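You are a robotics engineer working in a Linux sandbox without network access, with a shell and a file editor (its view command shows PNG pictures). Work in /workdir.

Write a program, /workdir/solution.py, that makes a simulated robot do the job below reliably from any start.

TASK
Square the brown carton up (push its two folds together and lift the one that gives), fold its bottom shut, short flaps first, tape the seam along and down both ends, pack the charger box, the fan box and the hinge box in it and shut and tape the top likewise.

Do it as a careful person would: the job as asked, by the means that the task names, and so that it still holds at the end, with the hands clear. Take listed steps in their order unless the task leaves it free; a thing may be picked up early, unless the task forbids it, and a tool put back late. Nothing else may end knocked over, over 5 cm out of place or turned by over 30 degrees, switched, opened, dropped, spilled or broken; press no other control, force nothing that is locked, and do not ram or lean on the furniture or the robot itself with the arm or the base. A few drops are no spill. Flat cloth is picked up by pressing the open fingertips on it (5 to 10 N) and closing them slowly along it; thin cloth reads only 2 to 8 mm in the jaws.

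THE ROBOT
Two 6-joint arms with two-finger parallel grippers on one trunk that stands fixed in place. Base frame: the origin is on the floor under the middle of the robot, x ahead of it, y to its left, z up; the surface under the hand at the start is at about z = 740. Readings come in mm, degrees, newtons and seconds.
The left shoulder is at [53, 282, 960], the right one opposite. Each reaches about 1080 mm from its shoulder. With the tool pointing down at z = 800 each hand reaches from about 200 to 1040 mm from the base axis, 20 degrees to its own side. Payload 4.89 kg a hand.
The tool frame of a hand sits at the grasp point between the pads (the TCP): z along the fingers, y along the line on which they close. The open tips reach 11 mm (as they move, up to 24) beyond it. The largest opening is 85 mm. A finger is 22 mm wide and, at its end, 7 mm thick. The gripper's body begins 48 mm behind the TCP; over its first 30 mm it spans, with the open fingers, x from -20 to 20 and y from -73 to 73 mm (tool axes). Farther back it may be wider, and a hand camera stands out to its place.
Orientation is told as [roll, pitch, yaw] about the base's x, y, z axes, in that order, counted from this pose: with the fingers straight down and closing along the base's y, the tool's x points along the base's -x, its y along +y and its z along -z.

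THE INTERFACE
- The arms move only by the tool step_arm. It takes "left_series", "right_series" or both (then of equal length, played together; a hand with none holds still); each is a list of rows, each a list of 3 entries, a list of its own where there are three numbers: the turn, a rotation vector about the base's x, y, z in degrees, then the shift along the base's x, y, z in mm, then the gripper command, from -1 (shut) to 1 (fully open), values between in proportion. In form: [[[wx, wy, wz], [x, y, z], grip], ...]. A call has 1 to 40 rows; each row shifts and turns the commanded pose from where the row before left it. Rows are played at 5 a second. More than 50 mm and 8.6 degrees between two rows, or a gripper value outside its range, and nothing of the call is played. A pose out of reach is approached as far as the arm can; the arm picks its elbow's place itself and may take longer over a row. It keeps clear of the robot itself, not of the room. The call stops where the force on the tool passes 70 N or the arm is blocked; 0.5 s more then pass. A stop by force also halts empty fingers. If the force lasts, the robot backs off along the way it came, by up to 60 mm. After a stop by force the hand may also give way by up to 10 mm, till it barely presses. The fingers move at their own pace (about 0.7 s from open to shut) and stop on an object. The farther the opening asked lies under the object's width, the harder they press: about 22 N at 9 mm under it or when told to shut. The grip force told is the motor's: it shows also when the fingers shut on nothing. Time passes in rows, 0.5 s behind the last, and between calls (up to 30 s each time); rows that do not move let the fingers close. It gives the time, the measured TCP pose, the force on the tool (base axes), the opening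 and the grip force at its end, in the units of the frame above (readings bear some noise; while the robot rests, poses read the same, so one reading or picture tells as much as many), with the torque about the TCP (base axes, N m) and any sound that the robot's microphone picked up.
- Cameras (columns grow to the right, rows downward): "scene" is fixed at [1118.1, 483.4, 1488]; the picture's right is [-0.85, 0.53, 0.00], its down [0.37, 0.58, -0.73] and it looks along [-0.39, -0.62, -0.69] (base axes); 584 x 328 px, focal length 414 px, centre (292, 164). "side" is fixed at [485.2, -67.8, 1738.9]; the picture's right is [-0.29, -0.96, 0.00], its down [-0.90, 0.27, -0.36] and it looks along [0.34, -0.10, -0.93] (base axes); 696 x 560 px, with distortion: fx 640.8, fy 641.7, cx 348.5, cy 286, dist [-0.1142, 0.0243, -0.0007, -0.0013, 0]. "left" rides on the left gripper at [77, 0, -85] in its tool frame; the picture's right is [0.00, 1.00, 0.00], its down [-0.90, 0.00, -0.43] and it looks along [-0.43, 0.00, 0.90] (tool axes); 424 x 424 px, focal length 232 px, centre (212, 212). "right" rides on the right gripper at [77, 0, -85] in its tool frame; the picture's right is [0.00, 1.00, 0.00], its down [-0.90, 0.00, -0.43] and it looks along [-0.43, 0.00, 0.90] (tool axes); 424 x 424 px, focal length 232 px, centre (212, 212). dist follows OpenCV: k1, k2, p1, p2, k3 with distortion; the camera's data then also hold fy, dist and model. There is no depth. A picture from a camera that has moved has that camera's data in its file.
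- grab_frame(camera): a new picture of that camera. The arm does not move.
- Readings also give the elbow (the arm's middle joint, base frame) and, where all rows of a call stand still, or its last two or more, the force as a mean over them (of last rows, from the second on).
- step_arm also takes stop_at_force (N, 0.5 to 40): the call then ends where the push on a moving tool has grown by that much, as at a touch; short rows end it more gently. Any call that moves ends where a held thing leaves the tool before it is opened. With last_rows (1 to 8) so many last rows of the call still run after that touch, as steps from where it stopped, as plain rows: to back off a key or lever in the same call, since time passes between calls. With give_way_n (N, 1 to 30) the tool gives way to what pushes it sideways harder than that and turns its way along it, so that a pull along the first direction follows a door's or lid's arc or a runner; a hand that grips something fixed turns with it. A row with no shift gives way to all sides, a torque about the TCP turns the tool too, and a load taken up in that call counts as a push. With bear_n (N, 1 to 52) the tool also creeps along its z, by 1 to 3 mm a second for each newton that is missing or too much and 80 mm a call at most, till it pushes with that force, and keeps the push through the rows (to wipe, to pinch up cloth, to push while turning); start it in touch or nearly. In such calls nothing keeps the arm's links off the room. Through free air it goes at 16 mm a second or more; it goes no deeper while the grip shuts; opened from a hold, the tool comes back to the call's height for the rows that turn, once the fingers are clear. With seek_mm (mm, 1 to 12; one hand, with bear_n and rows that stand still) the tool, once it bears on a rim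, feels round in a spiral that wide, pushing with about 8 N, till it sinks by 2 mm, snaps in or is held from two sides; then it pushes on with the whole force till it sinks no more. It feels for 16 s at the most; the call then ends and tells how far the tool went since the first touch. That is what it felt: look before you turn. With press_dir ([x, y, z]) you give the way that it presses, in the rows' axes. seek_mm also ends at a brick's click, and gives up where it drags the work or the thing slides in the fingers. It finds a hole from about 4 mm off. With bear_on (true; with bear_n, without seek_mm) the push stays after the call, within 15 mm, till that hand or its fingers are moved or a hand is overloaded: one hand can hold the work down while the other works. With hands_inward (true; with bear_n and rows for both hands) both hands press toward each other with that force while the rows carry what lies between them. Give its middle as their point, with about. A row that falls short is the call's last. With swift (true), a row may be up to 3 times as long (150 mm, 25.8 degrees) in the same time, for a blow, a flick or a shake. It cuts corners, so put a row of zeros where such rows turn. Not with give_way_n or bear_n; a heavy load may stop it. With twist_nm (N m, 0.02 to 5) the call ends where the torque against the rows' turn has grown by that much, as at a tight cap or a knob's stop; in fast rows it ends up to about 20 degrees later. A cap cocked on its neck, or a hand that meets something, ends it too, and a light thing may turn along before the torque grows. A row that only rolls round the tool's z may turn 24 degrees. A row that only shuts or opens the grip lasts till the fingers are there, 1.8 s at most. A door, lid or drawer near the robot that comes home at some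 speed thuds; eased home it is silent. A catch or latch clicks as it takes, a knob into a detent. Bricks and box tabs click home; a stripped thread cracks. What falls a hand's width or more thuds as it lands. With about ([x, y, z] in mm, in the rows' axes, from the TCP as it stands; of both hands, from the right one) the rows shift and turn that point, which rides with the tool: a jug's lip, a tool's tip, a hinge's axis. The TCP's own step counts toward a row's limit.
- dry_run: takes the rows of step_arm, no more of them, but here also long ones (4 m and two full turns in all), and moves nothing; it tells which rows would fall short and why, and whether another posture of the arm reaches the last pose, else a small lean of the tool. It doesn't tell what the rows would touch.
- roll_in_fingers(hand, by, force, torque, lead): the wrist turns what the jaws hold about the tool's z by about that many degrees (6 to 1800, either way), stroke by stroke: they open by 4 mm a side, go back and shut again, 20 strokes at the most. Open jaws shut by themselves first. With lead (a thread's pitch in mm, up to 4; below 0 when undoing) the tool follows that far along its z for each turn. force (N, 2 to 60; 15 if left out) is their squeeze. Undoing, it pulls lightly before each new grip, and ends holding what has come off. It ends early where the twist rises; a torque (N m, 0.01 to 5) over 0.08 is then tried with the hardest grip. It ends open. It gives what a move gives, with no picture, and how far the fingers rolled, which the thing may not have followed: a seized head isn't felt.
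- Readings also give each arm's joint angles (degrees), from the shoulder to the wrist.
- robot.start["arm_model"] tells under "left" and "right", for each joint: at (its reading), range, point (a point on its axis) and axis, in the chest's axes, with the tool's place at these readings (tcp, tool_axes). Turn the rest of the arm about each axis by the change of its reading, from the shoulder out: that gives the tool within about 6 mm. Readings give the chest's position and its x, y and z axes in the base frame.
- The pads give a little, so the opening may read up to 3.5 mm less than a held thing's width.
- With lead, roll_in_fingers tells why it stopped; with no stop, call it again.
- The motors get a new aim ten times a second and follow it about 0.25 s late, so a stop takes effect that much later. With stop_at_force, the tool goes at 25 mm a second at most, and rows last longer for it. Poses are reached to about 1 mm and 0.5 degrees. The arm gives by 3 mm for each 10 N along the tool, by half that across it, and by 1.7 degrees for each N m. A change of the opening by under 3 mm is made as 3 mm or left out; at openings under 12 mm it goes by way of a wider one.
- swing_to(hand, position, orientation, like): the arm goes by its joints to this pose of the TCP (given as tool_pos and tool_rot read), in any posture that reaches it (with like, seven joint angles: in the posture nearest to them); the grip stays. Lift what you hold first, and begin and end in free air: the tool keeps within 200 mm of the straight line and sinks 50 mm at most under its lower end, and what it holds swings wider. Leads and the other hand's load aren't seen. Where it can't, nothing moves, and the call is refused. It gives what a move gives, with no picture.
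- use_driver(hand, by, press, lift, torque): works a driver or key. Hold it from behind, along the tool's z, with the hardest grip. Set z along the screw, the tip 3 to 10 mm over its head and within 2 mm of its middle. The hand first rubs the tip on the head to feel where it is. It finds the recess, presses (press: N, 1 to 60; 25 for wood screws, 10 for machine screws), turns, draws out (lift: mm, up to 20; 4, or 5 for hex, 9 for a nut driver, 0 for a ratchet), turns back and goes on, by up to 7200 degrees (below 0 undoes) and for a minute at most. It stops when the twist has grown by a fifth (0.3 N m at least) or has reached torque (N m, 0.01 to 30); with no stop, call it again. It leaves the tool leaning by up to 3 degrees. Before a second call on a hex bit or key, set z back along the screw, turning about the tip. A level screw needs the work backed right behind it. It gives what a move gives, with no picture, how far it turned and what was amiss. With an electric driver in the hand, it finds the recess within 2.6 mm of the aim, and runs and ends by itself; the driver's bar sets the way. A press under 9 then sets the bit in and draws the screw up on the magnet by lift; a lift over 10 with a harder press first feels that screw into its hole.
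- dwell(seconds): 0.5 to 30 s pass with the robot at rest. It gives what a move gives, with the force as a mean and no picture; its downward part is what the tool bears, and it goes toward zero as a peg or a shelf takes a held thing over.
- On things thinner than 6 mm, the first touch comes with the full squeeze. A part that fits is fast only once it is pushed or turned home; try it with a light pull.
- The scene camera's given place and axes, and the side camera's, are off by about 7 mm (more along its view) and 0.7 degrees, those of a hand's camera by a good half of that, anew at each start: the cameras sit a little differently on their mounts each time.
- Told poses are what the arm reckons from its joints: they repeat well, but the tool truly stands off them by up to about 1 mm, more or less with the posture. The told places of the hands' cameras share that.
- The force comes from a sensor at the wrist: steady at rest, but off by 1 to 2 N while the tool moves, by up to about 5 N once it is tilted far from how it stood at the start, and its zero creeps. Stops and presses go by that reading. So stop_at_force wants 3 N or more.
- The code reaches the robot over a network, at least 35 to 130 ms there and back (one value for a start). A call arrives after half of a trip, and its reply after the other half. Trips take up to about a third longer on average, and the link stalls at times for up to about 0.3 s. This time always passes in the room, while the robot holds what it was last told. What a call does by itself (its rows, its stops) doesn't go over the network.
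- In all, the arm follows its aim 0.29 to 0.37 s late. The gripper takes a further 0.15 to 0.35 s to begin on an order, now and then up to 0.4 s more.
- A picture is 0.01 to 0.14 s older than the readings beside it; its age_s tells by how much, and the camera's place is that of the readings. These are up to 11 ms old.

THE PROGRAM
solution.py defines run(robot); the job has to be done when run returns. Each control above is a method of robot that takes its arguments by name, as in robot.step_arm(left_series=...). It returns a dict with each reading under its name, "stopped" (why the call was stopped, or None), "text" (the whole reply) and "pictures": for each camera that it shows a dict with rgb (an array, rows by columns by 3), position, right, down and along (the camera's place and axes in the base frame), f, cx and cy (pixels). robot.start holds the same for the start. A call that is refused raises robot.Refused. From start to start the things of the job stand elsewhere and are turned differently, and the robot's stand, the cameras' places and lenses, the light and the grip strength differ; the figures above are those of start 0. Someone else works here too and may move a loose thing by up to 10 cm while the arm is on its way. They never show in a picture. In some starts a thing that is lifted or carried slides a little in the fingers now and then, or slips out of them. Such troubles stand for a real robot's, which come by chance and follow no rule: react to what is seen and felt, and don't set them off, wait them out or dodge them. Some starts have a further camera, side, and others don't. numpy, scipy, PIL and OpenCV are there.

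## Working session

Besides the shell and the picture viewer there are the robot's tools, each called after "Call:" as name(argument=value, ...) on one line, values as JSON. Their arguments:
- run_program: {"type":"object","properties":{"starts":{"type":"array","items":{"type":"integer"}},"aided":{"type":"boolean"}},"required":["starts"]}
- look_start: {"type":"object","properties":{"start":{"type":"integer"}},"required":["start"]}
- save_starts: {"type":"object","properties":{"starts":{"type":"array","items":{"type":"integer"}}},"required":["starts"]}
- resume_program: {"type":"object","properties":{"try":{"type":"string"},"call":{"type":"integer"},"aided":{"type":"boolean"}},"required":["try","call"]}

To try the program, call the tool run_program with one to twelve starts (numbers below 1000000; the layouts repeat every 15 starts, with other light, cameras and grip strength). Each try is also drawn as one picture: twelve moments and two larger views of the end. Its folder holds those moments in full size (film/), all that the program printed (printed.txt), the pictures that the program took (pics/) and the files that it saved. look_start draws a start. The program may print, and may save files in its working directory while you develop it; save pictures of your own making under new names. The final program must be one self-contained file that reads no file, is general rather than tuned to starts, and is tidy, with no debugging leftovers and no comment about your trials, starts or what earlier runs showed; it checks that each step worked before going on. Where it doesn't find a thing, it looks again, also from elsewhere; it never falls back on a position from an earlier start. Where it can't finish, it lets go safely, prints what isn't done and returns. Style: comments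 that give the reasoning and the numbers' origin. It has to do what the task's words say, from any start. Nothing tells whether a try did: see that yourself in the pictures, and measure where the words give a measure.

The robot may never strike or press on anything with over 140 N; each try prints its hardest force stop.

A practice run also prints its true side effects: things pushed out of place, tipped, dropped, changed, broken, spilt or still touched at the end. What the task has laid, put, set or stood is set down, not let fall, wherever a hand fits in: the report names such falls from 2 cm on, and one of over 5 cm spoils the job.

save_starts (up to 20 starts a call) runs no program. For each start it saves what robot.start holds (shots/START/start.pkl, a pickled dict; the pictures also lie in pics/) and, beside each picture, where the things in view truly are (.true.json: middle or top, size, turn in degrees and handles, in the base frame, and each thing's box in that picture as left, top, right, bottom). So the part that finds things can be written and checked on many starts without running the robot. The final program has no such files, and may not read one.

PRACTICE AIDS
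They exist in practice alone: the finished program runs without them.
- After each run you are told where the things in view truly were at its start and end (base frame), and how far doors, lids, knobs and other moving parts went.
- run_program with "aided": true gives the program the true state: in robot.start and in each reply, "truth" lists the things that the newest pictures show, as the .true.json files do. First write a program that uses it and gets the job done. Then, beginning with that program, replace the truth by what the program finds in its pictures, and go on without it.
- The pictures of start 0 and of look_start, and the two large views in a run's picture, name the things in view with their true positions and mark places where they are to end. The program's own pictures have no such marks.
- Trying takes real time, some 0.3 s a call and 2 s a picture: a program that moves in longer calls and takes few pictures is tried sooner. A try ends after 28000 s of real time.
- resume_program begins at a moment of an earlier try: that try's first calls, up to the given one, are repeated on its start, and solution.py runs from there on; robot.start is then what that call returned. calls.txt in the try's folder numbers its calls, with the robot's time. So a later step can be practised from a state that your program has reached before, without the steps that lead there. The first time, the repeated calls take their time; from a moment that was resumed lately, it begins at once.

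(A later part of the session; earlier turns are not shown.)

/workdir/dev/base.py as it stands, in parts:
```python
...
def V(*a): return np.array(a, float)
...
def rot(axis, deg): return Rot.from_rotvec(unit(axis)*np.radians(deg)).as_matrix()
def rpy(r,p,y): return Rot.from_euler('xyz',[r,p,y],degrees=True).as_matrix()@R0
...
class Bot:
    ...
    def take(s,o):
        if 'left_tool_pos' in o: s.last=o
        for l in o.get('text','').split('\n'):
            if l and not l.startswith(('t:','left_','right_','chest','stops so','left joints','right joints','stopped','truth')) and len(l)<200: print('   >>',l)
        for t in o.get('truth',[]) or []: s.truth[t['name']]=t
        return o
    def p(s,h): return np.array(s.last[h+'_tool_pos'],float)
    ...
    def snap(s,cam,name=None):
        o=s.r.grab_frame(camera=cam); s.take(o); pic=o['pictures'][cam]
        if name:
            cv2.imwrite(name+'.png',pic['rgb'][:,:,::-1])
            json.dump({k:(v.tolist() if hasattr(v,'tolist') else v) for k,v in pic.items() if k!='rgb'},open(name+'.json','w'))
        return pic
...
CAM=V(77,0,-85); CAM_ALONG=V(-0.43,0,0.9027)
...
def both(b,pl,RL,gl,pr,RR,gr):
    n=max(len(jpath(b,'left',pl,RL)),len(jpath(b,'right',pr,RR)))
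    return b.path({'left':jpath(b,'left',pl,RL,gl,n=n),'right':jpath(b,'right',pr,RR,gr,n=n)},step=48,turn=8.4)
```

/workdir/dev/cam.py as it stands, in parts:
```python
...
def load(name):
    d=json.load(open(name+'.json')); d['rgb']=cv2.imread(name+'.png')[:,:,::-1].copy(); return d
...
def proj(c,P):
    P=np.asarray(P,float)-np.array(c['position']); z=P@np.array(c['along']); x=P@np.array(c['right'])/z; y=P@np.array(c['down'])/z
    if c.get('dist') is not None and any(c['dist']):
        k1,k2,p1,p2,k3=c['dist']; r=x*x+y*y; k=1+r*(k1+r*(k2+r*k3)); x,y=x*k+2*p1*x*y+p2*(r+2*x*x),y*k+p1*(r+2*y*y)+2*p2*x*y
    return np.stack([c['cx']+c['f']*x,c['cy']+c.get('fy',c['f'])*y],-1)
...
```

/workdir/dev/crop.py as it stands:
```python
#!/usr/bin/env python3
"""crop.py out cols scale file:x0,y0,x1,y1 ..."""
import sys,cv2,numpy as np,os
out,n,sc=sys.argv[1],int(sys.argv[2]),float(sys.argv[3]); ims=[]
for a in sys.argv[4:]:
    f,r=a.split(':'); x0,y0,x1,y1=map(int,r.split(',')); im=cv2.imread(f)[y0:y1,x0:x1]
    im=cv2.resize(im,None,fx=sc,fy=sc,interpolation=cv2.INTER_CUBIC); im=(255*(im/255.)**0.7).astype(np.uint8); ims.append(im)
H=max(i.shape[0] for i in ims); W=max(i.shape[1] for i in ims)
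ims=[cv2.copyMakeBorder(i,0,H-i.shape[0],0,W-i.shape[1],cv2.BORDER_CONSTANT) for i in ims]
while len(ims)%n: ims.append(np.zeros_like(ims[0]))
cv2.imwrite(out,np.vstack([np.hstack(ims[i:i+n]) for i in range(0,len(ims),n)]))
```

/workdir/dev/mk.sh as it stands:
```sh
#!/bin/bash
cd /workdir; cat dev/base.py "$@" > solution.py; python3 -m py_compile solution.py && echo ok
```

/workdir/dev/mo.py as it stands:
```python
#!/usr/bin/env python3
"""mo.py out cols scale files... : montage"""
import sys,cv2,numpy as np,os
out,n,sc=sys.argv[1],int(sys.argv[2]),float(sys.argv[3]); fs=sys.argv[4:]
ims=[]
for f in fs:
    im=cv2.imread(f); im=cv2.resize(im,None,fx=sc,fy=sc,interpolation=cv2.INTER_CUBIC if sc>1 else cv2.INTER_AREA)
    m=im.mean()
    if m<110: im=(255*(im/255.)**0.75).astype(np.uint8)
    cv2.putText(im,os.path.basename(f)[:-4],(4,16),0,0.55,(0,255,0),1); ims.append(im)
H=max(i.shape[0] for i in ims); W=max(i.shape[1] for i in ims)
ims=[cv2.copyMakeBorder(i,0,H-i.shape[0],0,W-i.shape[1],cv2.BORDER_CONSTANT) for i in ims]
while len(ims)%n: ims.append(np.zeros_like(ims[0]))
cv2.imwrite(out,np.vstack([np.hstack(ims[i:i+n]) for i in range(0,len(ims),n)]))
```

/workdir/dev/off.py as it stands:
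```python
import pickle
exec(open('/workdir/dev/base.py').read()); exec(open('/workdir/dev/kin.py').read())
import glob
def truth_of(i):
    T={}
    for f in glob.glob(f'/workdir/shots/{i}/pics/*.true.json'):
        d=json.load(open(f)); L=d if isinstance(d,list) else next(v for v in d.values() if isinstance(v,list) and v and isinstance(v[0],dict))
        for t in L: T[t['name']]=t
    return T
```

View /workdir/start0/pics/000_side.png

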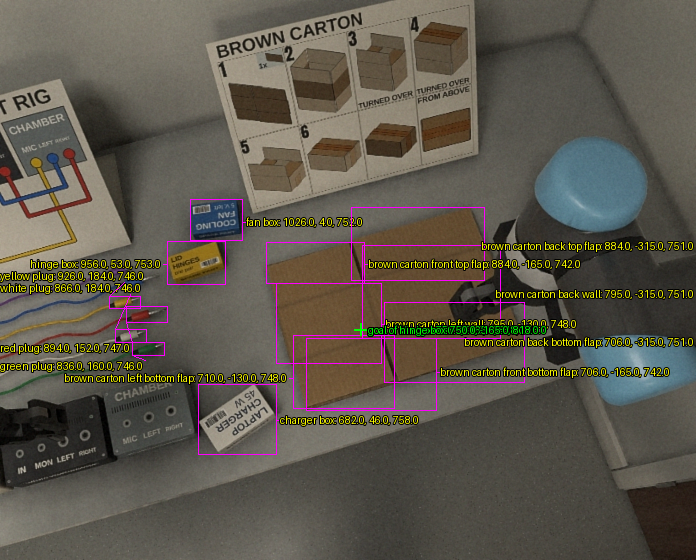

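View /workdir/start0/pics/000_scene.png

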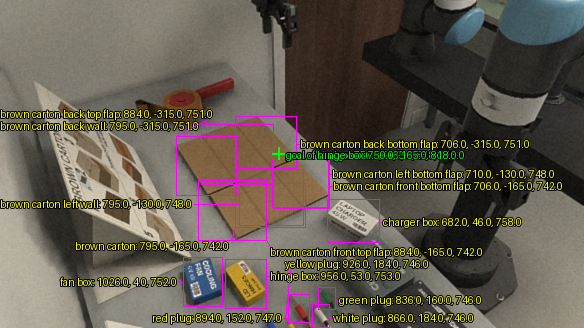

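```bash
cd /workdir; ls runs/031_start0 runs/031_start0/pics | head -40; cat runs/031_start0/pics/*right.json | head -c 900; echo; cat dev/lay.py; python3 - <<'E'
exec(open('dev/off.py').read())
for i in range(15):
    T=truth_of(i); s=f'{i:2d} '
    for n in('brown carton','charger box','fan box','hinge box','red tape gun'):
        t=T.get(n)
        if t is None: s+=' | --'; continue
        c=t['handles'][0] if n=='red tape gun' else t['centre']; s+=f" | {c[0]:4.0f} {c[1]:4.0f} {t['yaw']:4.0f}"
    pl=[t['centre'] for n,t in T.items() if 'plug' in n]
    print(s,'| plugs ymin',min([p[1] for p in pl],default=None),'x',min([p[0] for p in pl],default=None), 'side' if glob.glob(f'shots/{i}/pics/*side.png') else '')
print(T.keys())
E
```

```text
runs/031_start0:
calls.txt
film
film.png
pics
printed.txt
r4.json
r4.png
s4.json
s4.png
solution.py
t0.json
t0.png
t1.json
t1.png
t2.json
t2.png
t3.json
t3.png
t4.json
t4.png
t5.json
t5.png
t6.json
t6.png
t7.json
t7.png

runs/031_start0/pics:
192_scene.json
192_scene.png
197_scene.json
197_scene.png
202_scene.json
202_scene.png
207_scene.json
207_scene.png
209_scene.json
209_scene.png
211_scene.json
{"position": [694.6, -552.9, 1117.9], "right": [-0.2471, 0.9342, 0.2573], "down": [0.4173, -0.1371, 0.8983], "along": [0.8745, 0.3294, -0.3559], "f": 231.6, "cx": 212.0, "cy": 212.0, "age_s": 0.025}
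import json,glob,numpy as np,cv2
ims=[]
for n in range(15):
    T={}
    for f in glob.glob(f'shots/{n}/pics/*.true.json'):
        d=json.load(open(f))
        for t in (d if isinstance(d,list) else d.get('things',d)): T[t['name']]=t
    k=0.33; im=np.full((int(650*k),int(1150*k),3),255,np.uint8)
    P=lambda x,y:(int((400-y)*k),int((1200-x)*k))
    def rect(c,yaw,a0,a1,b0,b1,col):
        u=np.array([np.cos(np.radians(yaw)),np.sin(np.radians(yaw))]); w=np.array([-u[1],u[0]]); c=np.array(c[:2])
        cv2.polylines(im,[np.array([P(*(c+u*a+w*b)) for a,b in((a0,b0),(a1,b0),(a1,b1),(a0,b1))])],True,col,1)
    for x in(600,800,1000): cv2.line(im,P(x,400),P(x,-750),(220,220,220))
    for y in(200,0,-200,-400,-600): cv2.line(im,P(550,y),P(1200,y),(220,220,220))
    for nm,t in T.items():
        if nm=='brown carton': rect(t['centre'],t['yaw'],-110,260,-126,126,(0,80,160))
        elif 'size' in t and 'centre' in t:
            s=t['size']; rect(t['centre'],t['yaw'],-s[0]/2,s[0]/2,-s[1]/2,s[1]/2,(255,0,0) if nm.endswith('box') and nm.split()[0] in('fan','hinge','charger') else (0,0,255) if 'gun' in nm else (90,90,90))
    cv2.putText(im,str(n),(3,15),0,.5,(0,0,0)); cv2.rectangle(im,(0,0),(im.shape[1]-1,im.shape[0]-1),(0,0,0)); ims.append(im)
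    if n==0: print([ (k,t.get('centre'),t.get('size')) for k,t in T.items() if 'carton' not in k])
cv2.imwrite('tmp/a.png',np.vstack([np.hstack(ims[i:i+3]) for i in range(0,15,3)]))
 0  |  795 -165  -90 |  682   46  109 | 1026    4   82 |  956   53  -87 | -- | plugs ymin 152.0 x 836.0 side
 1  |  761 -295  -61 |  675  -76  147 |  847  -52   57 |  996  -64  143 | -- | plugs ymin 60.0 x 836.0 side
 2  |  795 -165  -90 |  680    5   -7 |  820   25    0 |  942   69  162 | -- | plugs ymin 152.0 x 836.0 side
 3  |  808 -178 -115 |  686   28 -158 |  855   14  -34 | 1001   53   27 | -- | plugs ymin 160.0 x 836.0 side
 4  |  845 -165  -90 |  725  -16   10 |  852   29   67 | 1011   12  -82 | -- | plugs ymin 160.0 x 886.0 side
 5  |  845 -215  -90 |  740    2   54 |  870   20  148 | 1015  -59    2 | -- | plugs ymin 102.0 x 886.0 side
 6  |  820 -227 -116 |  820   -4   86 |  685  -36   35 |  938   -6   77 |  699 -608    7 | plugs ymin 152.0 x 836.0 side
 7  |  806 -189 -108 |  704   26   37 |  889   37  124 | 1009   36  -74 | -- | plugs ymin 152.0 x 836.0 side
 8  |  805 -181  -88 |  729   41 -157 |  862   31    8 | 1016   48  -34 |  789 -668   25 | plugs ymin None x None side
 9  |  845 -165  -90 |  689   61  -96 |  776   18  -93 |  957   44  134 | -- | plugs ymin None x None side
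10  |  790 -234  -75 |  712  -14  -91 |  803  -52  168 |  951  -35  127 | -- | plugs ymin 110.0 x 886.0 side
11  |  809 -188  -88 |  682   26  126 |  853    1   25 |  982   36  -48 | -- | plugs ymin 152.0 x 836.0 side
12  |  815 -164  -87 |  663   12   98 |  776   17  101 |  955   66 -172 | -- | plugs ymin 152.0 x 836.0 side
13  |  813 -220  -89 |  690  -13 -101 |  831  -30   29 |  999  -40  173 | -- | plugs ymin 102.0 x 836.0 side
14  |  779 -266  -99 |  711  -48  -74 |  869  -68  -28 |  961   25  176 | -- | plugs ymin 110.0 x 836.0 side
dict_keys(['brown carton', 'charger box', 'brown carton inside', 'fan box', 'hinge box', 'brown carton back bottom flap', 'brown carton front bottom flap', 'brown carton left bottom flap', 'brown carton back wall', 'green plug', 'brown carton left wall', 'white plug', 'brown carton back top flap'])
```

```bash
cd /workdir; cat > dev/m.py <<'E'
def run(robot):
    b=Bot(robot)
    def shot(c,n):
        b.truth={}; b.snap(c,n); json.dump(b.truth,open(n+'.true.json','w'))
    def cam(p,pitch,yaw=0):
        R=rot(Z,yaw)@rpy(0,-pitch,0); return V(*p)-R@CAM,R
    both(b,*cam((630,20,1190),10),1,*cam((630,-380,1190),10),1); b.r.dwell(seconds=0.5)
    shot('left','l0'); shot('right','r0')
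    both(b,*cam((680,20,1040),10),1,*cam((680,-540,1040),10),1); b.r.dwell(seconds=0.5)
    shot('left','l1'); shot('right','r1')
    both(b,*cam((800,40,1000),15),-1,*cam((700,-300,1100),5),-1); o=b.take(b.r.dwell(seconds=0.6))
    shot('left','l2'); shot('right','r2')
    print(o['left_grasp_force'],o['right_grasp_force'],o['left_finger_gap'],o['right_finger_gap'])
E
dev/mk.sh dev/kin.py dev/m.py
```

```text
ok
```

Call:
run_program(starts=[0,1,2,3], aided=true)

```text
start 0: the program ran to its end; ended at 10 s after 12 calls; force stops 0; side effects: none; picture: runs/032_start0/film.png
truly, at the start (base frame, mm): brown carton middle [795.0, -165.0, 742.0], turned -90.0 degrees; charger box middle [682.0, 46.0, 758.0], turned 109.0 degrees; brown carton inside top [750.0, -165.0, 818.0], turned -90.0 degrees; fan box middle [1026.0, 4.0, 752.0], turned 82.0 degrees; hinge box middle [956.0, 53.0, 753.0], turned -87.0 degrees; brown carton back bottom flap middle [706.0, -315.0, 751.0], turned to 0.0 degrees (shut 90.0, open 0.0); brown carton back wall middle [795.0, -315.0, 751.0], turned to 178.0 degrees (shut 90.0, open 0.0); brown carton front bottom flap middle [706.0, -165.0, 742.0], turned to 0.0 degrees (shut 90.0, open 0.0); green plug middle [836.0, 160.0, 746.0], turned 1.0 degrees; brown carton left bottom flap middle [710.0, -130.0, 748.0], turned to 0.0 degrees (shut 90.0, open 0.0); white plug middle [866.0, 184.0, 746.0], turned 1.0 degrees; brown carton back top flap middle [884.0, -315.0, 751.0], turned to 0.0 degrees (shut 90.0, open 0.0); brown carton left wall middle [795.0, -130.0, 748.0], turned to 2.0 degrees (shut 90.0, open 0.0); red plug middle [894.0, 152.0, 747.0], turned 179.0 degrees; yellow plug middle [926.0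, 184.0, 746.0], turned 1.0 degrees; brown carton front top flap middle [884.0, -165.0, 742.0], turned to 0.0 degrees (shut 90.0, open 0.0)
truly, at the end (base frame, mm): brown carton middle [795.0, -165.0, 742.0], turned -90.0 degrees; charger box middle [682.0, 46.0, 758.0], turned 109.0 degrees; brown carton inside top [750.0, -165.0, 818.0], turned -90.0 degrees; fan box middle [1026.0, 4.0, 752.0], turned 82.0 degrees; hinge box middle [956.0, 53.0, 753.0], turned -87.0 degrees; red plug middle [894.0, 152.0, 747.0], turned 179.0 degrees; blue plug middle [956.0, 152.0, 747.0], turned 1.0 degrees; green plug middle [836.0, 160.0, 746.0], turned 1.0 degrees; yellow plug middle [926.0, 184.0, 746.0], turned 1.0 degrees; white plug middle [866.0, 184.0, 746.0], turned 1.0 degrees; purple plug middle [984.0, 184.0, 746.0], turned 179.0 degrees; brown carton left top flap middle [880.0, -130.0, 748.0], turned to 0.0 degrees (shut 90.0, open 0.0); brown carton back wall middle [795.0, -315.0, 751.0], turned to 178.0 degrees (shut 90.0, open 0.0); brown carton left wall middle [795.0, -130.0, 748.0], turned to 2.0 degrees (shut 90.0, open 0.0); brown carton back bottom flap middle [706.0, -315.0, 751.0], turned to 0.0 degrees (shut 90.0, open 0.0); brown carton front top flap middle [884.0, -165.0, 742.0], turned to 0.0 degrees (shut 90.0, open 0.0)
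truly, parts that move: brown carton back bottom flap turns from 90 (shut) to 0 (open) degrees: 0 at the start, 0 to 0 on the way, 0 at the end; brown carton back wall turns from 90 (shut) to 0 (open) degrees: 178 at the start, 178 to 178 on the way, 178 at the end; brown carton front bottom flap turns from 90 (shut) to 0 (open) degrees: 0 at the start, 0 to 0 on the way, 0 at the end; brown carton left bottom flap turns from 90 (shut) to 0 (open) degrees: 0 at the start, 0 to 0 on the way, 0 at the end; brown carton back top flap turns from 90 (shut) to 0 (open) degrees: 0 at the start, 0 to 0 on the way, 0 at the end; brown carton left wall turns from 90 (shut) to 0 (open) degrees: 2 at the start, 2 to 2 on the way, 2 at the end; brown carton front top flap turns from 90 (shut) to 0 (open) degrees: 0 at the start, 0 to 0 on the way, 0 at the end; brown carton left top flap turns from 90 (shut) to 0 (open) degrees: 0 at the start, 0 to 0 on the way, 0 at the end
   >> taken
   >> taken
   >> taken
   >> taken
   >> taken
   >> taken
16.8 17.0 0.0 0.0

start 1: the program ran to its end; ended at 12 s after 12 calls; force stops 0; side effects: none; picture: runs/032_start1/film.png
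truly, at the start (base frame, mm): brown carton middle [761.0, -295.0, 742.0], turned -61.0 degrees; charger box middle [675.0, -76.0, 758.0], turned 147.0 degrees; brown carton inside top [722.0, -317.0, 818.0], turned -61.0 degrees; fan box middle [847.0, -52.0, 752.0], turned 57.0 degrees; hinge box middle [996.0, -64.0, 753.0], turned 143.0 degrees; brown carton left bottom flap middle [670.0, -306.0, 748.0], turned to 0.0 degrees (shut 90.0, open 0.0); brown carton front bottom flap middle [684.0, -338.0, 742.0], turned to 0.0 degrees (shut 90.0, open 0.0); brown carton back bottom flap middle [757.0, -469.0, 751.0], turned to 0.0 degrees (shut 90.0, open 0.0); brown carton left wall middle [744.0, -264.0, 748.0], turned to 2.0 degrees (shut 90.0, open 0.0); green plug middle [836.0, 60.0, 746.0], turned 1.0 degrees; white plug middle [866.0, 84.0, 746.0], turned 1.0 degrees; brown carton back wall middle [834.0, -426.0, 751.0], turned to 178.0 degrees (shut 90.0, open 0.0)
truly, at the end (base frame, mm): brown carton middle [761.0, -295.0, 742.0], turned -61.0 degrees; charger box middle [675.0, -76.0, 758.0], turned 147.0 degrees; brown carton inside top [722.0, -317.0, 818.0], turned -61.0 degrees; fan box middle [847.0, -52.0, 752.0], turned 57.0 degrees; hinge box middle [996.0, -64.0, 753.0], turned 143.0 degrees; red plug middle [894.0, 52.0, 747.0], turned 179.0 degrees; yellow plug middle [926.0, 84.0, 746.0], turned 1.0 degrees; white plug middle [866.0, 84.0, 746.0], turned 1.0 degrees; blue plug middle [956.0, 52.0, 747.0], turned 1.0 degrees; green plug middle [836.0, 60.0, 746.0], turned 1.0 degrees; purple plug middle [984.0, 84.0, 746.0], turned 179.0 degrees; brown carton left wall middle [744.0, -264.0, 748.0], turned to 2.0 degrees (shut 90.0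, open 0.0); brown carton left top flap middle [818.0, -223.0, 748.0], turned to 0.0 degrees (shut 90.0, open 0.0); brown carton front top flap middle [839.0, -252.0, 742.0], turned to 0.0 degrees (shut 90.0, open 0.0); brown carton left bottom flap middle [670.0, -306.0, 748.0], turned to 0.0 degrees (shut 90.0, open 0.0); brown carton front bottom flap middle [684.0, -338.0, 742.0], turned to 0.0 degrees (shut 90.0, open 0.0)
truly, parts that move: brown carton left bottom flap turns from 90 (shut) to 0 (open) degrees: 0 at the start, 0 to 0 on the way, 0 at the end; brown carton front bottom flap turns from 90 (shut) to 0 (open) degrees: 0 at the start, 0 to 0 on the way, 0 at the end; brown carton back bottom flap turns from 90 (shut) to 0 (open) degrees: 0 at the start, 0 to 0 on the way, 0 at the end; brown carton left wall turns from 90 (shut) to 0 (open) degrees: 2 at the start, 2 to 2 on the way, 2 at the end; brown carton back wall turns from 90 (shut) to 0 (open) degrees: 178 at the start, 178 to 178 on the way, 178 at the end; brown carton left top flap turns from 90 (shut) to 0 (open) degrees: 0 at the start, 0 to 0 on the way, 0 at the end; brown carton back top flap turns from 90 (shut) to 0 (open) degrees: -0 at the start, -0 to -0 on the way, -0 at the end; brown carton front top flap turns from 90 (shut) to 0 (open) degrees: 0 at the start, 0 to 0 on the way, 0 at the end
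   >> taken
   >> taken
   >> taken
   >> taken
   >> taken
   >> taken
28.8 28.2 0.0 0.0

start 2: the program ran to its end; ended at 12 s after 12 calls; force stops 0; side effects: none; picture: runs/032_start2/film.png
truly, at the start (base frame, mm): brown carton middle [795.0, -165.0, 742.0], turned -90.0 degrees; charger box middle [680.0, 5.0, 758.0], turned -7.0 degrees; brown carton inside top [750.0, -165.0, 818.0], turned -90.0 degrees; fan box middle [820.0, 25.0, 752.0], turned 0.0 degrees; hinge box middle [942.0, 69.0, 753.0], turned 162.0 degrees; brown carton back bottom flap middle [706.0, -315.0, 751.0], turned to 0.0 degrees (shut 90.0, open 0.0); brown carton right bottom flap middle [710.0, -350.0, 744.0], turned to -0.0 degrees (shut 90.0, open 0.0); green plug middle [836.0, 160.0, 746.0], turned 1.0 degrees; brown carton front bottom flap middle [706.0, -165.0, 742.0], turned to 0.0 degrees (shut 90.0, open 0.0); brown carton left bottom flap middle [710.0, -130.0, 748.0], turned to 0.0 degrees (shut 90.0, open 0.0); brown carton back wall middle [795.0, -315.0, 751.0], turned to 178.0 degrees (shut 90.0, open 0.0); white plug middle [866.0, 184.0, 746.0], turned 1.0 degrees; red plug middle [894.0, 152.0, 747.0], turned 179.0 degrees; yellow plug middle [926.0, 184.0, 746.0], turned 1.0 degrees; brown carton left wall middle [795.0, -130.0, 748.0], turned to 2.0 degrees (shut 90.0, open 0.0)
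truly, at the end (base frame, mm): brown carton middle [795.0, -165.0, 742.0], turned -90.0 degrees; charger box middle [680.0, 5.0, 758.0], turned -7.0 degrees; brown carton inside top [750.0, -165.0, 818.0], turned -90.0 degrees; fan box middle [820.0, 25.0, 752.0], turned 0.0 degrees; hinge box middle [942.0, 69.0, 753.0], turned 162.0 degrees; red plug middle [894.0, 152.0, 747.0], turned 179.0 degrees; blue plug middle [956.0, 152.0, 747.0], turned 1.0 degrees; green plug middle [836.0, 160.0, 746.0], turned 1.0 degrees; white plug middle [866.0, 184.0, 746.0], turned 1.0 degrees; yellow plug middle [926.0, 184.0, 746.0], turned 1.0 degrees; brown carton left top flap middle [880.0, -130.0, 748.0], turned to 0.0 degrees (shut 90.0, open 0.0); purple plug middle [984.0, 184.0, 746.0], turned 179.0 degrees; brown carton back wall middle [795.0, -315.0, 751.0], turned to 178.0 degrees (shut 90.0, open 0.0); brown carton left wall middle [795.0, -130.0, 748.0], turned to 2.0 degrees (shut 90.0, open 0.0); brown carton back bottom flap middle [706.0, -315.0, 751.0], turned to 0.0 degrees (shut 90.0, open 0.0); brown carton front top flap middle [884.0, -165.0, 742.0], turned to 0.0 degrees (shut 90.0, open 0.0)
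truly, parts that move: brown carton back bottom flap turns from 90 (shut) to 0 (open) degrees: 0 at the start, 0 to 0 on the way, 0 at the end; brown carton right bottom flap turns from 90 (shut) to 0 (open) degrees: -0 at the start, -0 to -0 on the way, -0 at the end; brown carton front bottom flap turns from 90 (shut) to 0 (open) degrees: 0 at the start, 0 to 0 on the way, 0 at the end; brown carton left bottom flap turns from 90 (shut) to 0 (open) degrees: 0 at the start, 0 to 0 on the way, 0 at the end; brown carton back wall turns from 90 (shut) to 0 (open) degrees: 178 at the start, 178 to 178 on the way, 178 at the end; brown carton left wall turns from 90 (shut) to 0 (open) degrees: 2 at the start, 2 to 2 on the way, 2 at the end; brown carton back top flap turns from 90 (shut) to 0 (open) degrees: 0 at the start, 0 to 0 on the way, 0 at the end; brown carton left top flap turns from 90 (shut) to 0 (open) degrees: 0 at the start, 0 to 0 on the way, 0 at the end
   >> taken
   >> taken
   >> taken
   >> taken
   >> taken
   >> taken
16.4 11.5 0.0 0.0

start 3: the program ran to its end; ended at 12 s after 12 calls; force stops 0; side effects: none; picture: runs/032_start3/film.png
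truly, at the start (base frame, mm): brown carton middle [808.0, -178.0, 742.0], turned -115.0 degrees; charger box middle [686.0, 28.0, 758.0], turned -158.0 degrees; brown carton inside top [767.0, -159.0, 818.0], turned -115.0 degrees; fan box middle [855.0, 14.0, 752.0], turned -34.0 degrees; hinge box middle [1001.0, 53.0, 753.0], turned 27.0 degrees; brown carton back bottom flap middle [665.0, -277.0, 751.0], turned to 0.0 degrees (shut 90.0, open 0.0); brown carton back wall middle [745.0, -314.0, 751.0], turned to 178.0 degrees (shut 90.0, open 0.0); brown carton back top flap middle [826.0, -351.0, 751.0], turned to 0.0 degrees (shut 90.0, open 0.0); brown carton front bottom flap middle [727.0, -141.0, 742.0], turned to 0.0 degrees (shut 90.0, open 0.0); brown carton left bottom flap middle [745.0, -110.0, 748.0], turned to 0.0 degrees (shut 90.0, open 0.0); brown carton left wall middle [822.0, -146.0, 748.0], turned to 2.0 degrees (shut 90.0, open 0.0); green plug middle [836.0, 160.0, 746.0], turned 1.0 degrees; brown carton front top flap middle [889.0, -215.0, 742.0], turned to 0.0 degrees (shut 90.0, open 0.0); white plug middle [866.0, 184.0, 746.0], turned 1.0 degrees; brown carton left top flap middle [900.0, -181.0, 748.0], turned to 0.0 degrees (shut 90.0, open 0.0)
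truly, at the end (base frame, mm): brown carton middle [808.0, -178.0, 742.0], turned -115.0 degrees; charger box middle [686.0, 28.0, 758.0], turned -158.0 degrees; brown carton inside top [767.0, -159.0, 818.0], turned -115.0 degrees; fan box middle [855.0, 14.0, 752.0], turned -34.0 degrees; hinge box middle [1001.0, 53.0, 753.0], turned 27.0 degrees; red plug middle [894.0, 152.0, 747.0], turned 179.0 degrees; blue plug middle [956.0, 152.0, 747.0], turned 1.0 degrees; green plug middle [836.0, 160.0, 746.0], turned 1.0 degrees; yellow plug middle [926.0, 184.0, 746.0], turned 1.0 degrees; white plug middle [866.0, 184.0, 746.0], turned 1.0 degrees; purple plug middle [984.0, 184.0, 746.0], turned 179.0 degrees; brown carton left wall middle [822.0, -146.0, 748.0], turned to 2.0 degrees (shut 90.0, open 0.0); brown carton back wall middle [745.0, -314.0, 751.0], turned to 178.0 degrees (shut 90.0, open 0.0); brown carton back top flap middle [826.0, -351.0, 751.0], turned to 0.0 degrees (shut 90.0, open 0.0); brown carton left bottom flap middle [745.0, -110.0, 748.0], turned to 0.0 degrees (shut 90.0, open 0.0); brown carton left top flap middle [900.0, -181.0, 748.0], turned to 0.0 degrees (shut 90.0, open 0.0)
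truly, parts that move: brown carton back bottom flap turns from 90 (shut) to 0 (open) degrees: 0 at the start, 0 to 0 on the way, 0 at the end; brown carton back wall turns from 90 (shut) to 0 (open) degrees: 178 at the start, 178 to 178 on the way, 178 at the end; brown carton back top flap turns from 90 (shut) to 0 (open) degrees: 0 at the start, 0 to 0 on the way, 0 at the end; brown carton front bottom flap turns from 90 (shut) to 0 (open) degrees: 0 at the start, 0 to 0 on the way, 0 at the end; brown carton left bottom flap turns from 90 (shut) to 0 (open) degrees: 0 at the start, 0 to 0 on the way, 0 at the end; brown carton left wall turns from 90 (shut) to 0 (open) degrees: 2 at the start, 2 to 2 on the way, 2 at the end; brown carton front top flap turns from 90 (shut) to 0 (open) degrees: 0 at the start, 0 to 0 on the way, 0 at the end; brown carton left top flap turns from 90 (shut) to 0 (open) degrees: 0 at the start, 0 to 0 on the way, 0 at the end
   >> taken
   >> taken
   >> taken
   >> taken
   >> taken
   >> taken
34.5 34.9 0.0 0.0
```

```bash
cd /workdir; python3 dev/mo.py tmp/a.png 4 1 runs/032_start{0,1,2,3}/l0.png runs/032_start{0,1,2,3}/r0.png runs/032_start{0,1,2,3}/r1.png
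```

```text
(no output)
```

View /workdir/tmp/a.png

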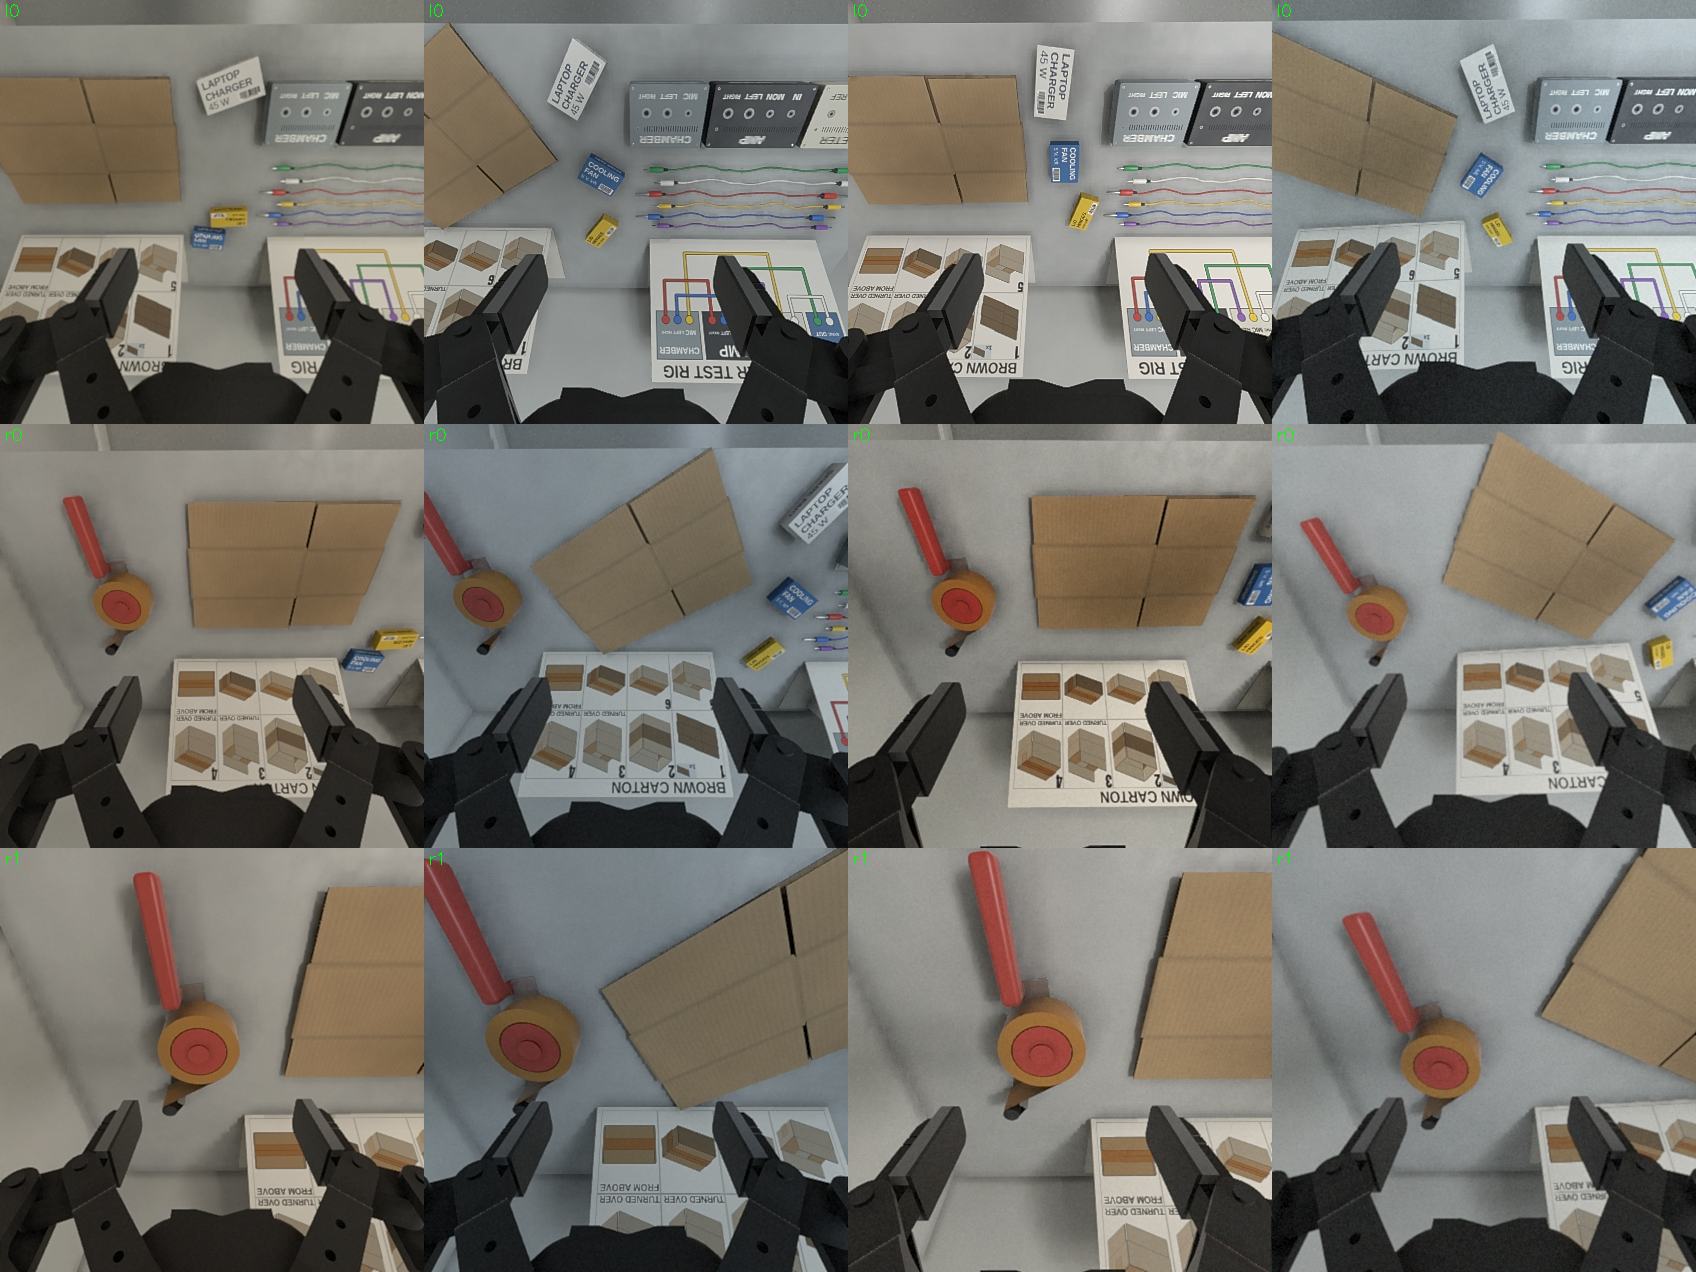

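```bash
cd /workdir; python3 - <<'E'
exec(open('dev/off.py').read())
for i in range(15):
    st=pickle.load(open(f'shots/{i}/start.pkl','rb')); s=f'{i:2d}'
    for h in('left','right'):
        c=st['pictures'][h]; R=rpy(*st[h+'_tool_rot']); p=V(*st[h+'_tool_pos'])
        s+=f" | f {c['f']:.0f} {c['rgb'].shape[:2]} at {R.T@(V(*c['position'])-p)} al {np.round(R.T@V(*c['along']),2).tolist()} {'D' if c.get('dist') else ''}"
    c=st['pictures']['scene']; print(s,'| scene',np.round(c['position']),c['rgb'].shape[:2],round(c['f']),'D' if c.get('dist') else '')
E
```

```text
 0 | f 232 (424, 424) at [ 76.2   0.5 -84.8] al [-0.43, -0.0, 0.9]  | f 232 (424, 424) at [ 76.8  -0.1 -84.6] al [-0.43, -0.0, 0.9]  | scene [1118.  483. 1488.] (328, 584) 414 
 1 | f 232 (424, 424) at [ 77.2   0.2 -84.7] al [-0.43, -0.0, 0.9]  | f 232 (424, 424) at [ 76.9   0.3 -84.3] al [-0.43, -0.0, 0.9]  | scene [ 989.  416. 1358.] (328, 584) 382 
 2 | f 232 (424, 424) at [ 76.4  -0.3 -84.5] al [-0.43, -0.0, 0.9]  | f 232 (424, 424) at [ 77.2  -0.1 -84.5] al [-0.43, -0.0, 0.9]  | scene [ 464. -533. 1606.] (328, 584) 451 
 3 | f 232 (424, 424) at [ 77.7   0.1 -84.3] al [-0.43, 0.0, 0.9]  | f 232 (424, 424) at [ 77.    0.1 -84.6] al [-0.43, 0.0, 0.9]  | scene [ 720.  577. 1430.] (328, 584) 451 
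 4 | f 232 (424, 424) at [ 77.1   0.1 -84.8] al [-0.43, -0.0, 0.9]  | f 232 (424, 424) at [ 76.5   0.3 -84.5] al [-0.43, -0.0, 0.9]  | scene [ 597.  523. 1362.] (328, 584) 451 
 5 | f 232 (424, 424) at [ 77.2  -0.2 -84.7] al [-0.43, -0.0, 0.9]  | f 232 (424, 424) at [ 77.1   0.2 -84.3] al [-0.43, -0.0, 0.9]  | scene [ 403. -712. 1450.] (328, 584) 451 
 6 | f 232 (424, 424) at [ 76.6   0.1 -84.9] al [-0.43, 0.0, 0.9]  | f 232 (424, 424) at [ 77.   -0.2 -84.2] al [-0.43, 0.0, 0.9]  | scene [ 489.  311. 1649.] (328, 584) 451 
 7 | f 232 (424, 424) at [ 76.3   0.4 -84.5] al [-0.43, -0.0, 0.9]  | f 232 (424, 424) at [ 76.8  -0.3 -84.3] al [-0.43, -0.0, 0.9]  | scene [ 182.  528. 2210.] (328, 584) 451 
 8 | f 232 (424, 424) at [ 77.    0.5 -84.7] al [-0.43, 0.0, 0.9]  | f 232 (424, 424) at [ 76.7   0.1 -84.8] al [-0.43, 0.0, 0.9]  | scene [ 457.  503. 1317.] (328, 584) 451 
 9 | f 232 (424, 424) at [ 76.3   0.2 -84.7] al [-0.43, 0.0, 0.9]  | f 232 (424, 424) at [ 77.   -0.4 -84.7] al [-0.43, 0.0, 0.9]  | scene [ 477.  324. 1610.] (328, 584) 417 
10 | f 232 (424, 424) at [ 77.1  -0.3 -84.4] al [-0.43, 0.0, 0.9]  | f 232 (424, 424) at [ 77.    0.1 -84.7] al [-0.43, -0.0, 0.9]  | scene [ 912.  580. 1343.] (328, 584) 451 
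11 | f 232 (424, 424) at [ 76.5   0.  -84.9] al [-0.43, 0.0, 0.9]  | f 232 (424, 424) at [ 74.8  -0.1 -80. ] al [-0.43, 0.0, 0.9]  | scene [ 894.  854. 1494.] (328, 584) 451 
12 | f 232 (424, 424) at [ 76.3  -0.1 -84.5] al [-0.43, -0.0, 0.9]  | f 232 (424, 424) at [ 76.7  -0.5 -84.1] al [-0.43, 0.0, 0.9]  | scene [ 936.  442. 1481.] (328, 584) 404 
13 | f 232 (424, 424) at [ 76.5   0.3 -84.6] al [-0.43, 0.0, 0.9]  | f 232 (424, 424) at [ 76.8  -0.1 -84.6] al [-0.43, 0.0, 0.9]  | scene [ 326. -703. 1388.] (328, 584) 446 
14 | f 232 (424, 424) at [ 77.1   0.3 -84.7] al [-0.43, -0.0, 0.9]  | f 232 (424, 424) at [ 76.5   0.  -84.6] al [-0.43, -0.0, 0.9]  | scene [ 551.  222. 1614.] (328, 584) 451 
```

```bash
cd /workdir
python3 dev/crop.py tmp/a.png 2 2.2 runs/032_start0/r0.png:40,230,400,424 runs/032_start2/r0.png:40,230,400,424 runs/032_start1/l2.png:40,20,400,300 runs/032_start3/l1.png:40,20,400,300
```

```text
(no output)
```

View /workdir/tmp/a.png

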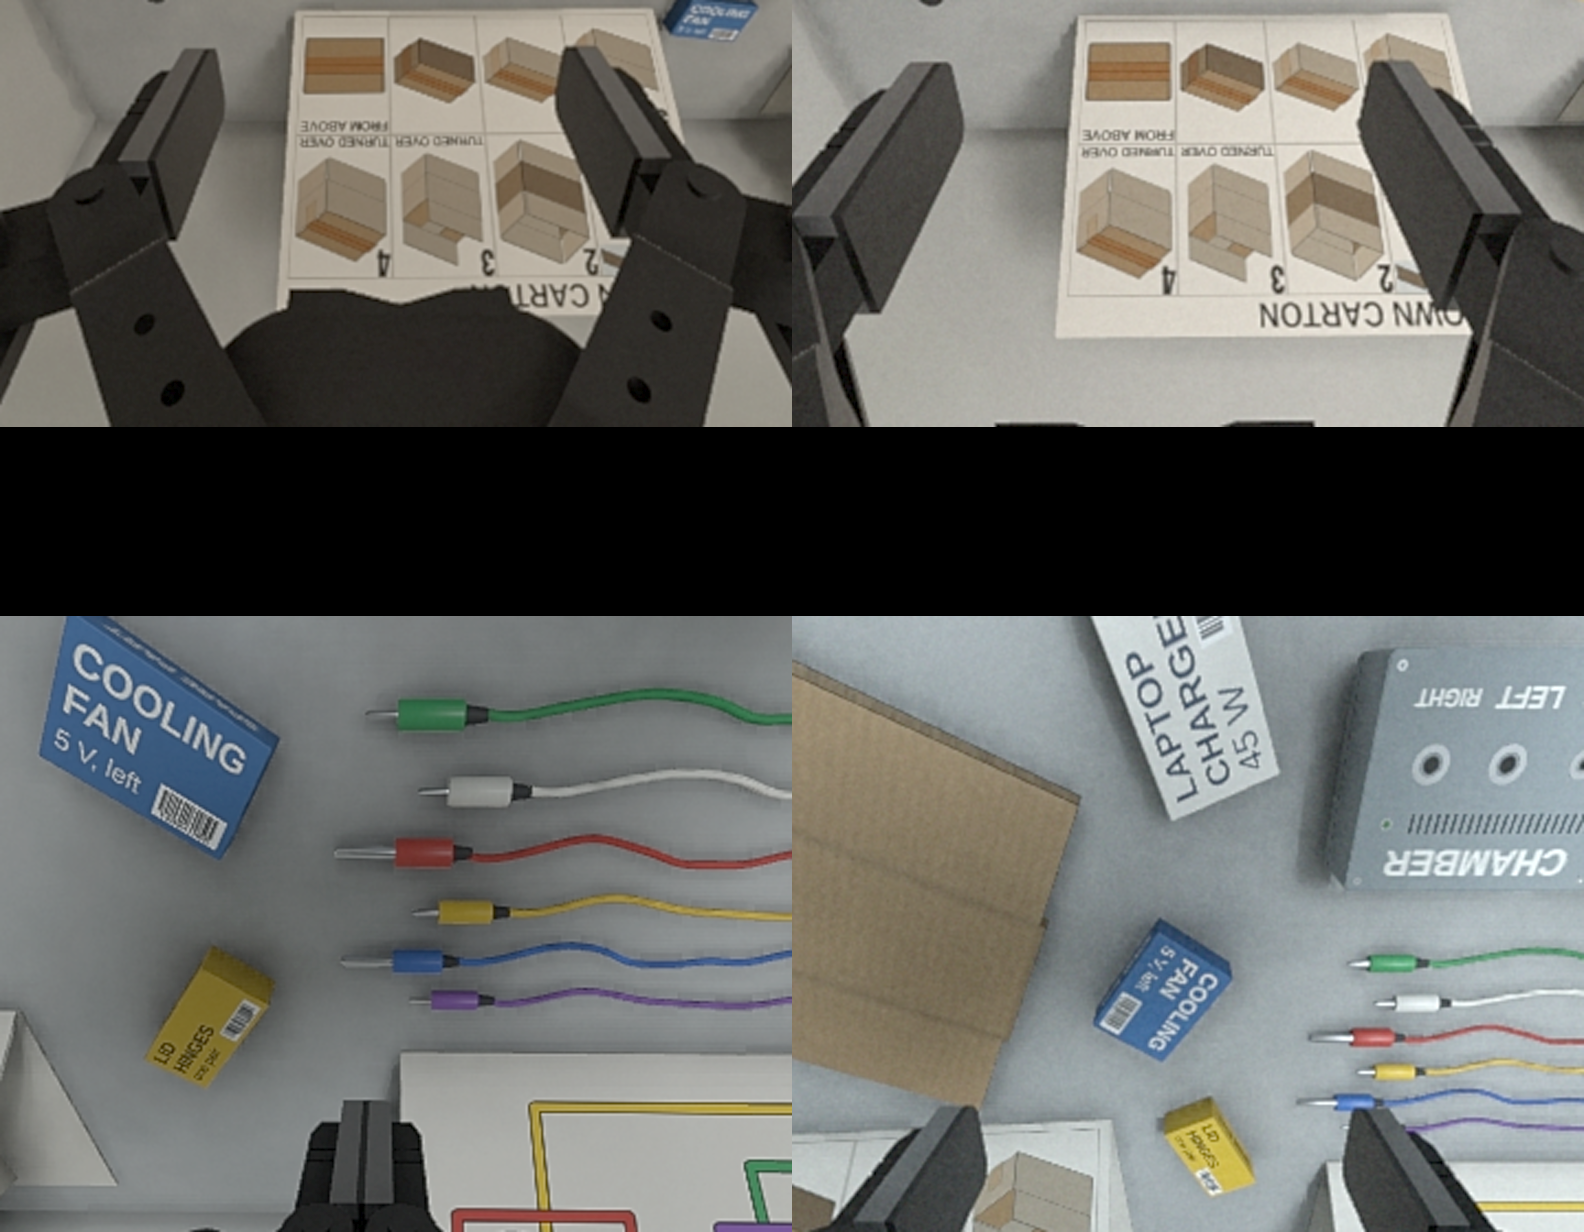

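```bash
cd /workdir; python3 - <<'E'
exec(open('dev/off.py').read()); exec(open('dev/cam.py').read())
np.set_printoptions(precision=2)
def uvl(rgb):
    L=np.log(cv2.GaussianBlur(rgb.astype(np.float32),(0,0),0.7)+4); return L[...,0]-L[...,1],L[...,2]-L[...,1],L[...,1]
def grey(rgb):
    u,v,l=uvl(rgb); m=(l>np.log(60))&(np.hypot(u,v)<0.25); return np.median(u[m]),np.median(v[m]),np.exp(np.median(l[m]))
for s in range(4):
    print(s,*[f"{n}:{V(*grey(load(f'runs/032_start{s}/{n}')['rgb']))}" for n in('l0','l1','l2','r0','r1','r2')])
for i in range(15):
    T=truth_of(i); c=load(f'shots/{i}/pics/000_left'); u,v,l=uvl(c['rgb']); g=grey(c['rgb']); s=f'{i:2d} {V(*g)}'
    for n,dz in(('brown carton',8),('charger box',18),('fan box',12),('hinge box',13)):
        x,y=np.round(proj(c,V(*T[n]['centre'])+Z*dz)).astype(int)
        if 4<x<420 and 4<y<250:
            w=np.s_[y-4:y+5,x-4:x+5]; s+=f" | {n[:3]} {np.median(u[w])-g[0]:.2f} {np.median(v[w])-g[1]:.2f} {np.exp(np.percentile(l[w],80))/g[2]:.2f}"
    print(s)
E
```

```text
0 l0:[  0.01  -0.08 114.84] l1:[  0.01  -0.08 106.77] l2:[  0.01  -0.09 103.62] r0:[  0.04  -0.09 110.96] r1:[  0.04  -0.09 116.82] r2:[  0.03  -0.08 113.47]
1 l0:[ -0.04  -0.   117.99] l1:[ -0.04  -0.   108.4 ] l2:[ -0.04  -0.   100.81] r0:[ -0.1    0.05 105.2 ] r1:[ -0.09   0.05 100.16] r2:[ -0.1    0.05 114.87]
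2 l0:[ -0.01  -0.02 141.33] l1:[ -0.01  -0.02 143.93] l2:[ -0.    -0.03 125.05] r0:[  0.01  -0.05 145.41] r1:[  0.01  -0.05 127.13] r2:[  0.01  -0.05 134.07]
3 l0:[ -0.08   0.02 142.03] l1:[ -0.08   0.02 144.3 ] l2:[ -0.08   0.02 123.29] r0:[ -0.03  -0.01 138.53] r1:[ -0.03  -0.01 124.89] r2:[ -0.03  -0.   120.9 ]
 0 [  0.01  -0.09 107.06] | cha 0.01 0.01 1.47
 1 [-0.04 -0.01 94.8 ] | cha 0.00 0.01 1.33
 2 [ -0.01  -0.03 122.11] | cha 0.01 0.00 1.32
 3 [ -0.09   0.02 122.18]
 4 [ -0.04  -0.01 124.38]
 5 [ -0.03   0.04 107.74] | cha 0.00 0.02 1.52
 6 [ -0.02  -0.   105.19] | fan -0.53 0.48 0.68
 7 [ -0.03  -0.03 108.35] | bro 0.23 -0.31 0.81 | cha 0.01 0.00 1.17
 8 [ -0.01  -0.03 119.31]
 9 [  0.    -0.05 122.97]
10 [ -0.03  -0.01 101.78] | cha 0.02 0.00 1.45
11 [ 0.04 -0.01 95.28] | cha 0.01 0.00 1.54
12 [ -0.01  -0.03 125.67] | cha 0.02 -0.00 1.30 | fan -0.29 0.34 0.93
13 [ -0.02  -0.05 143.72]
14 [ -0.01   0.01 100.57] | cha 0.01 -0.00 1.50
```

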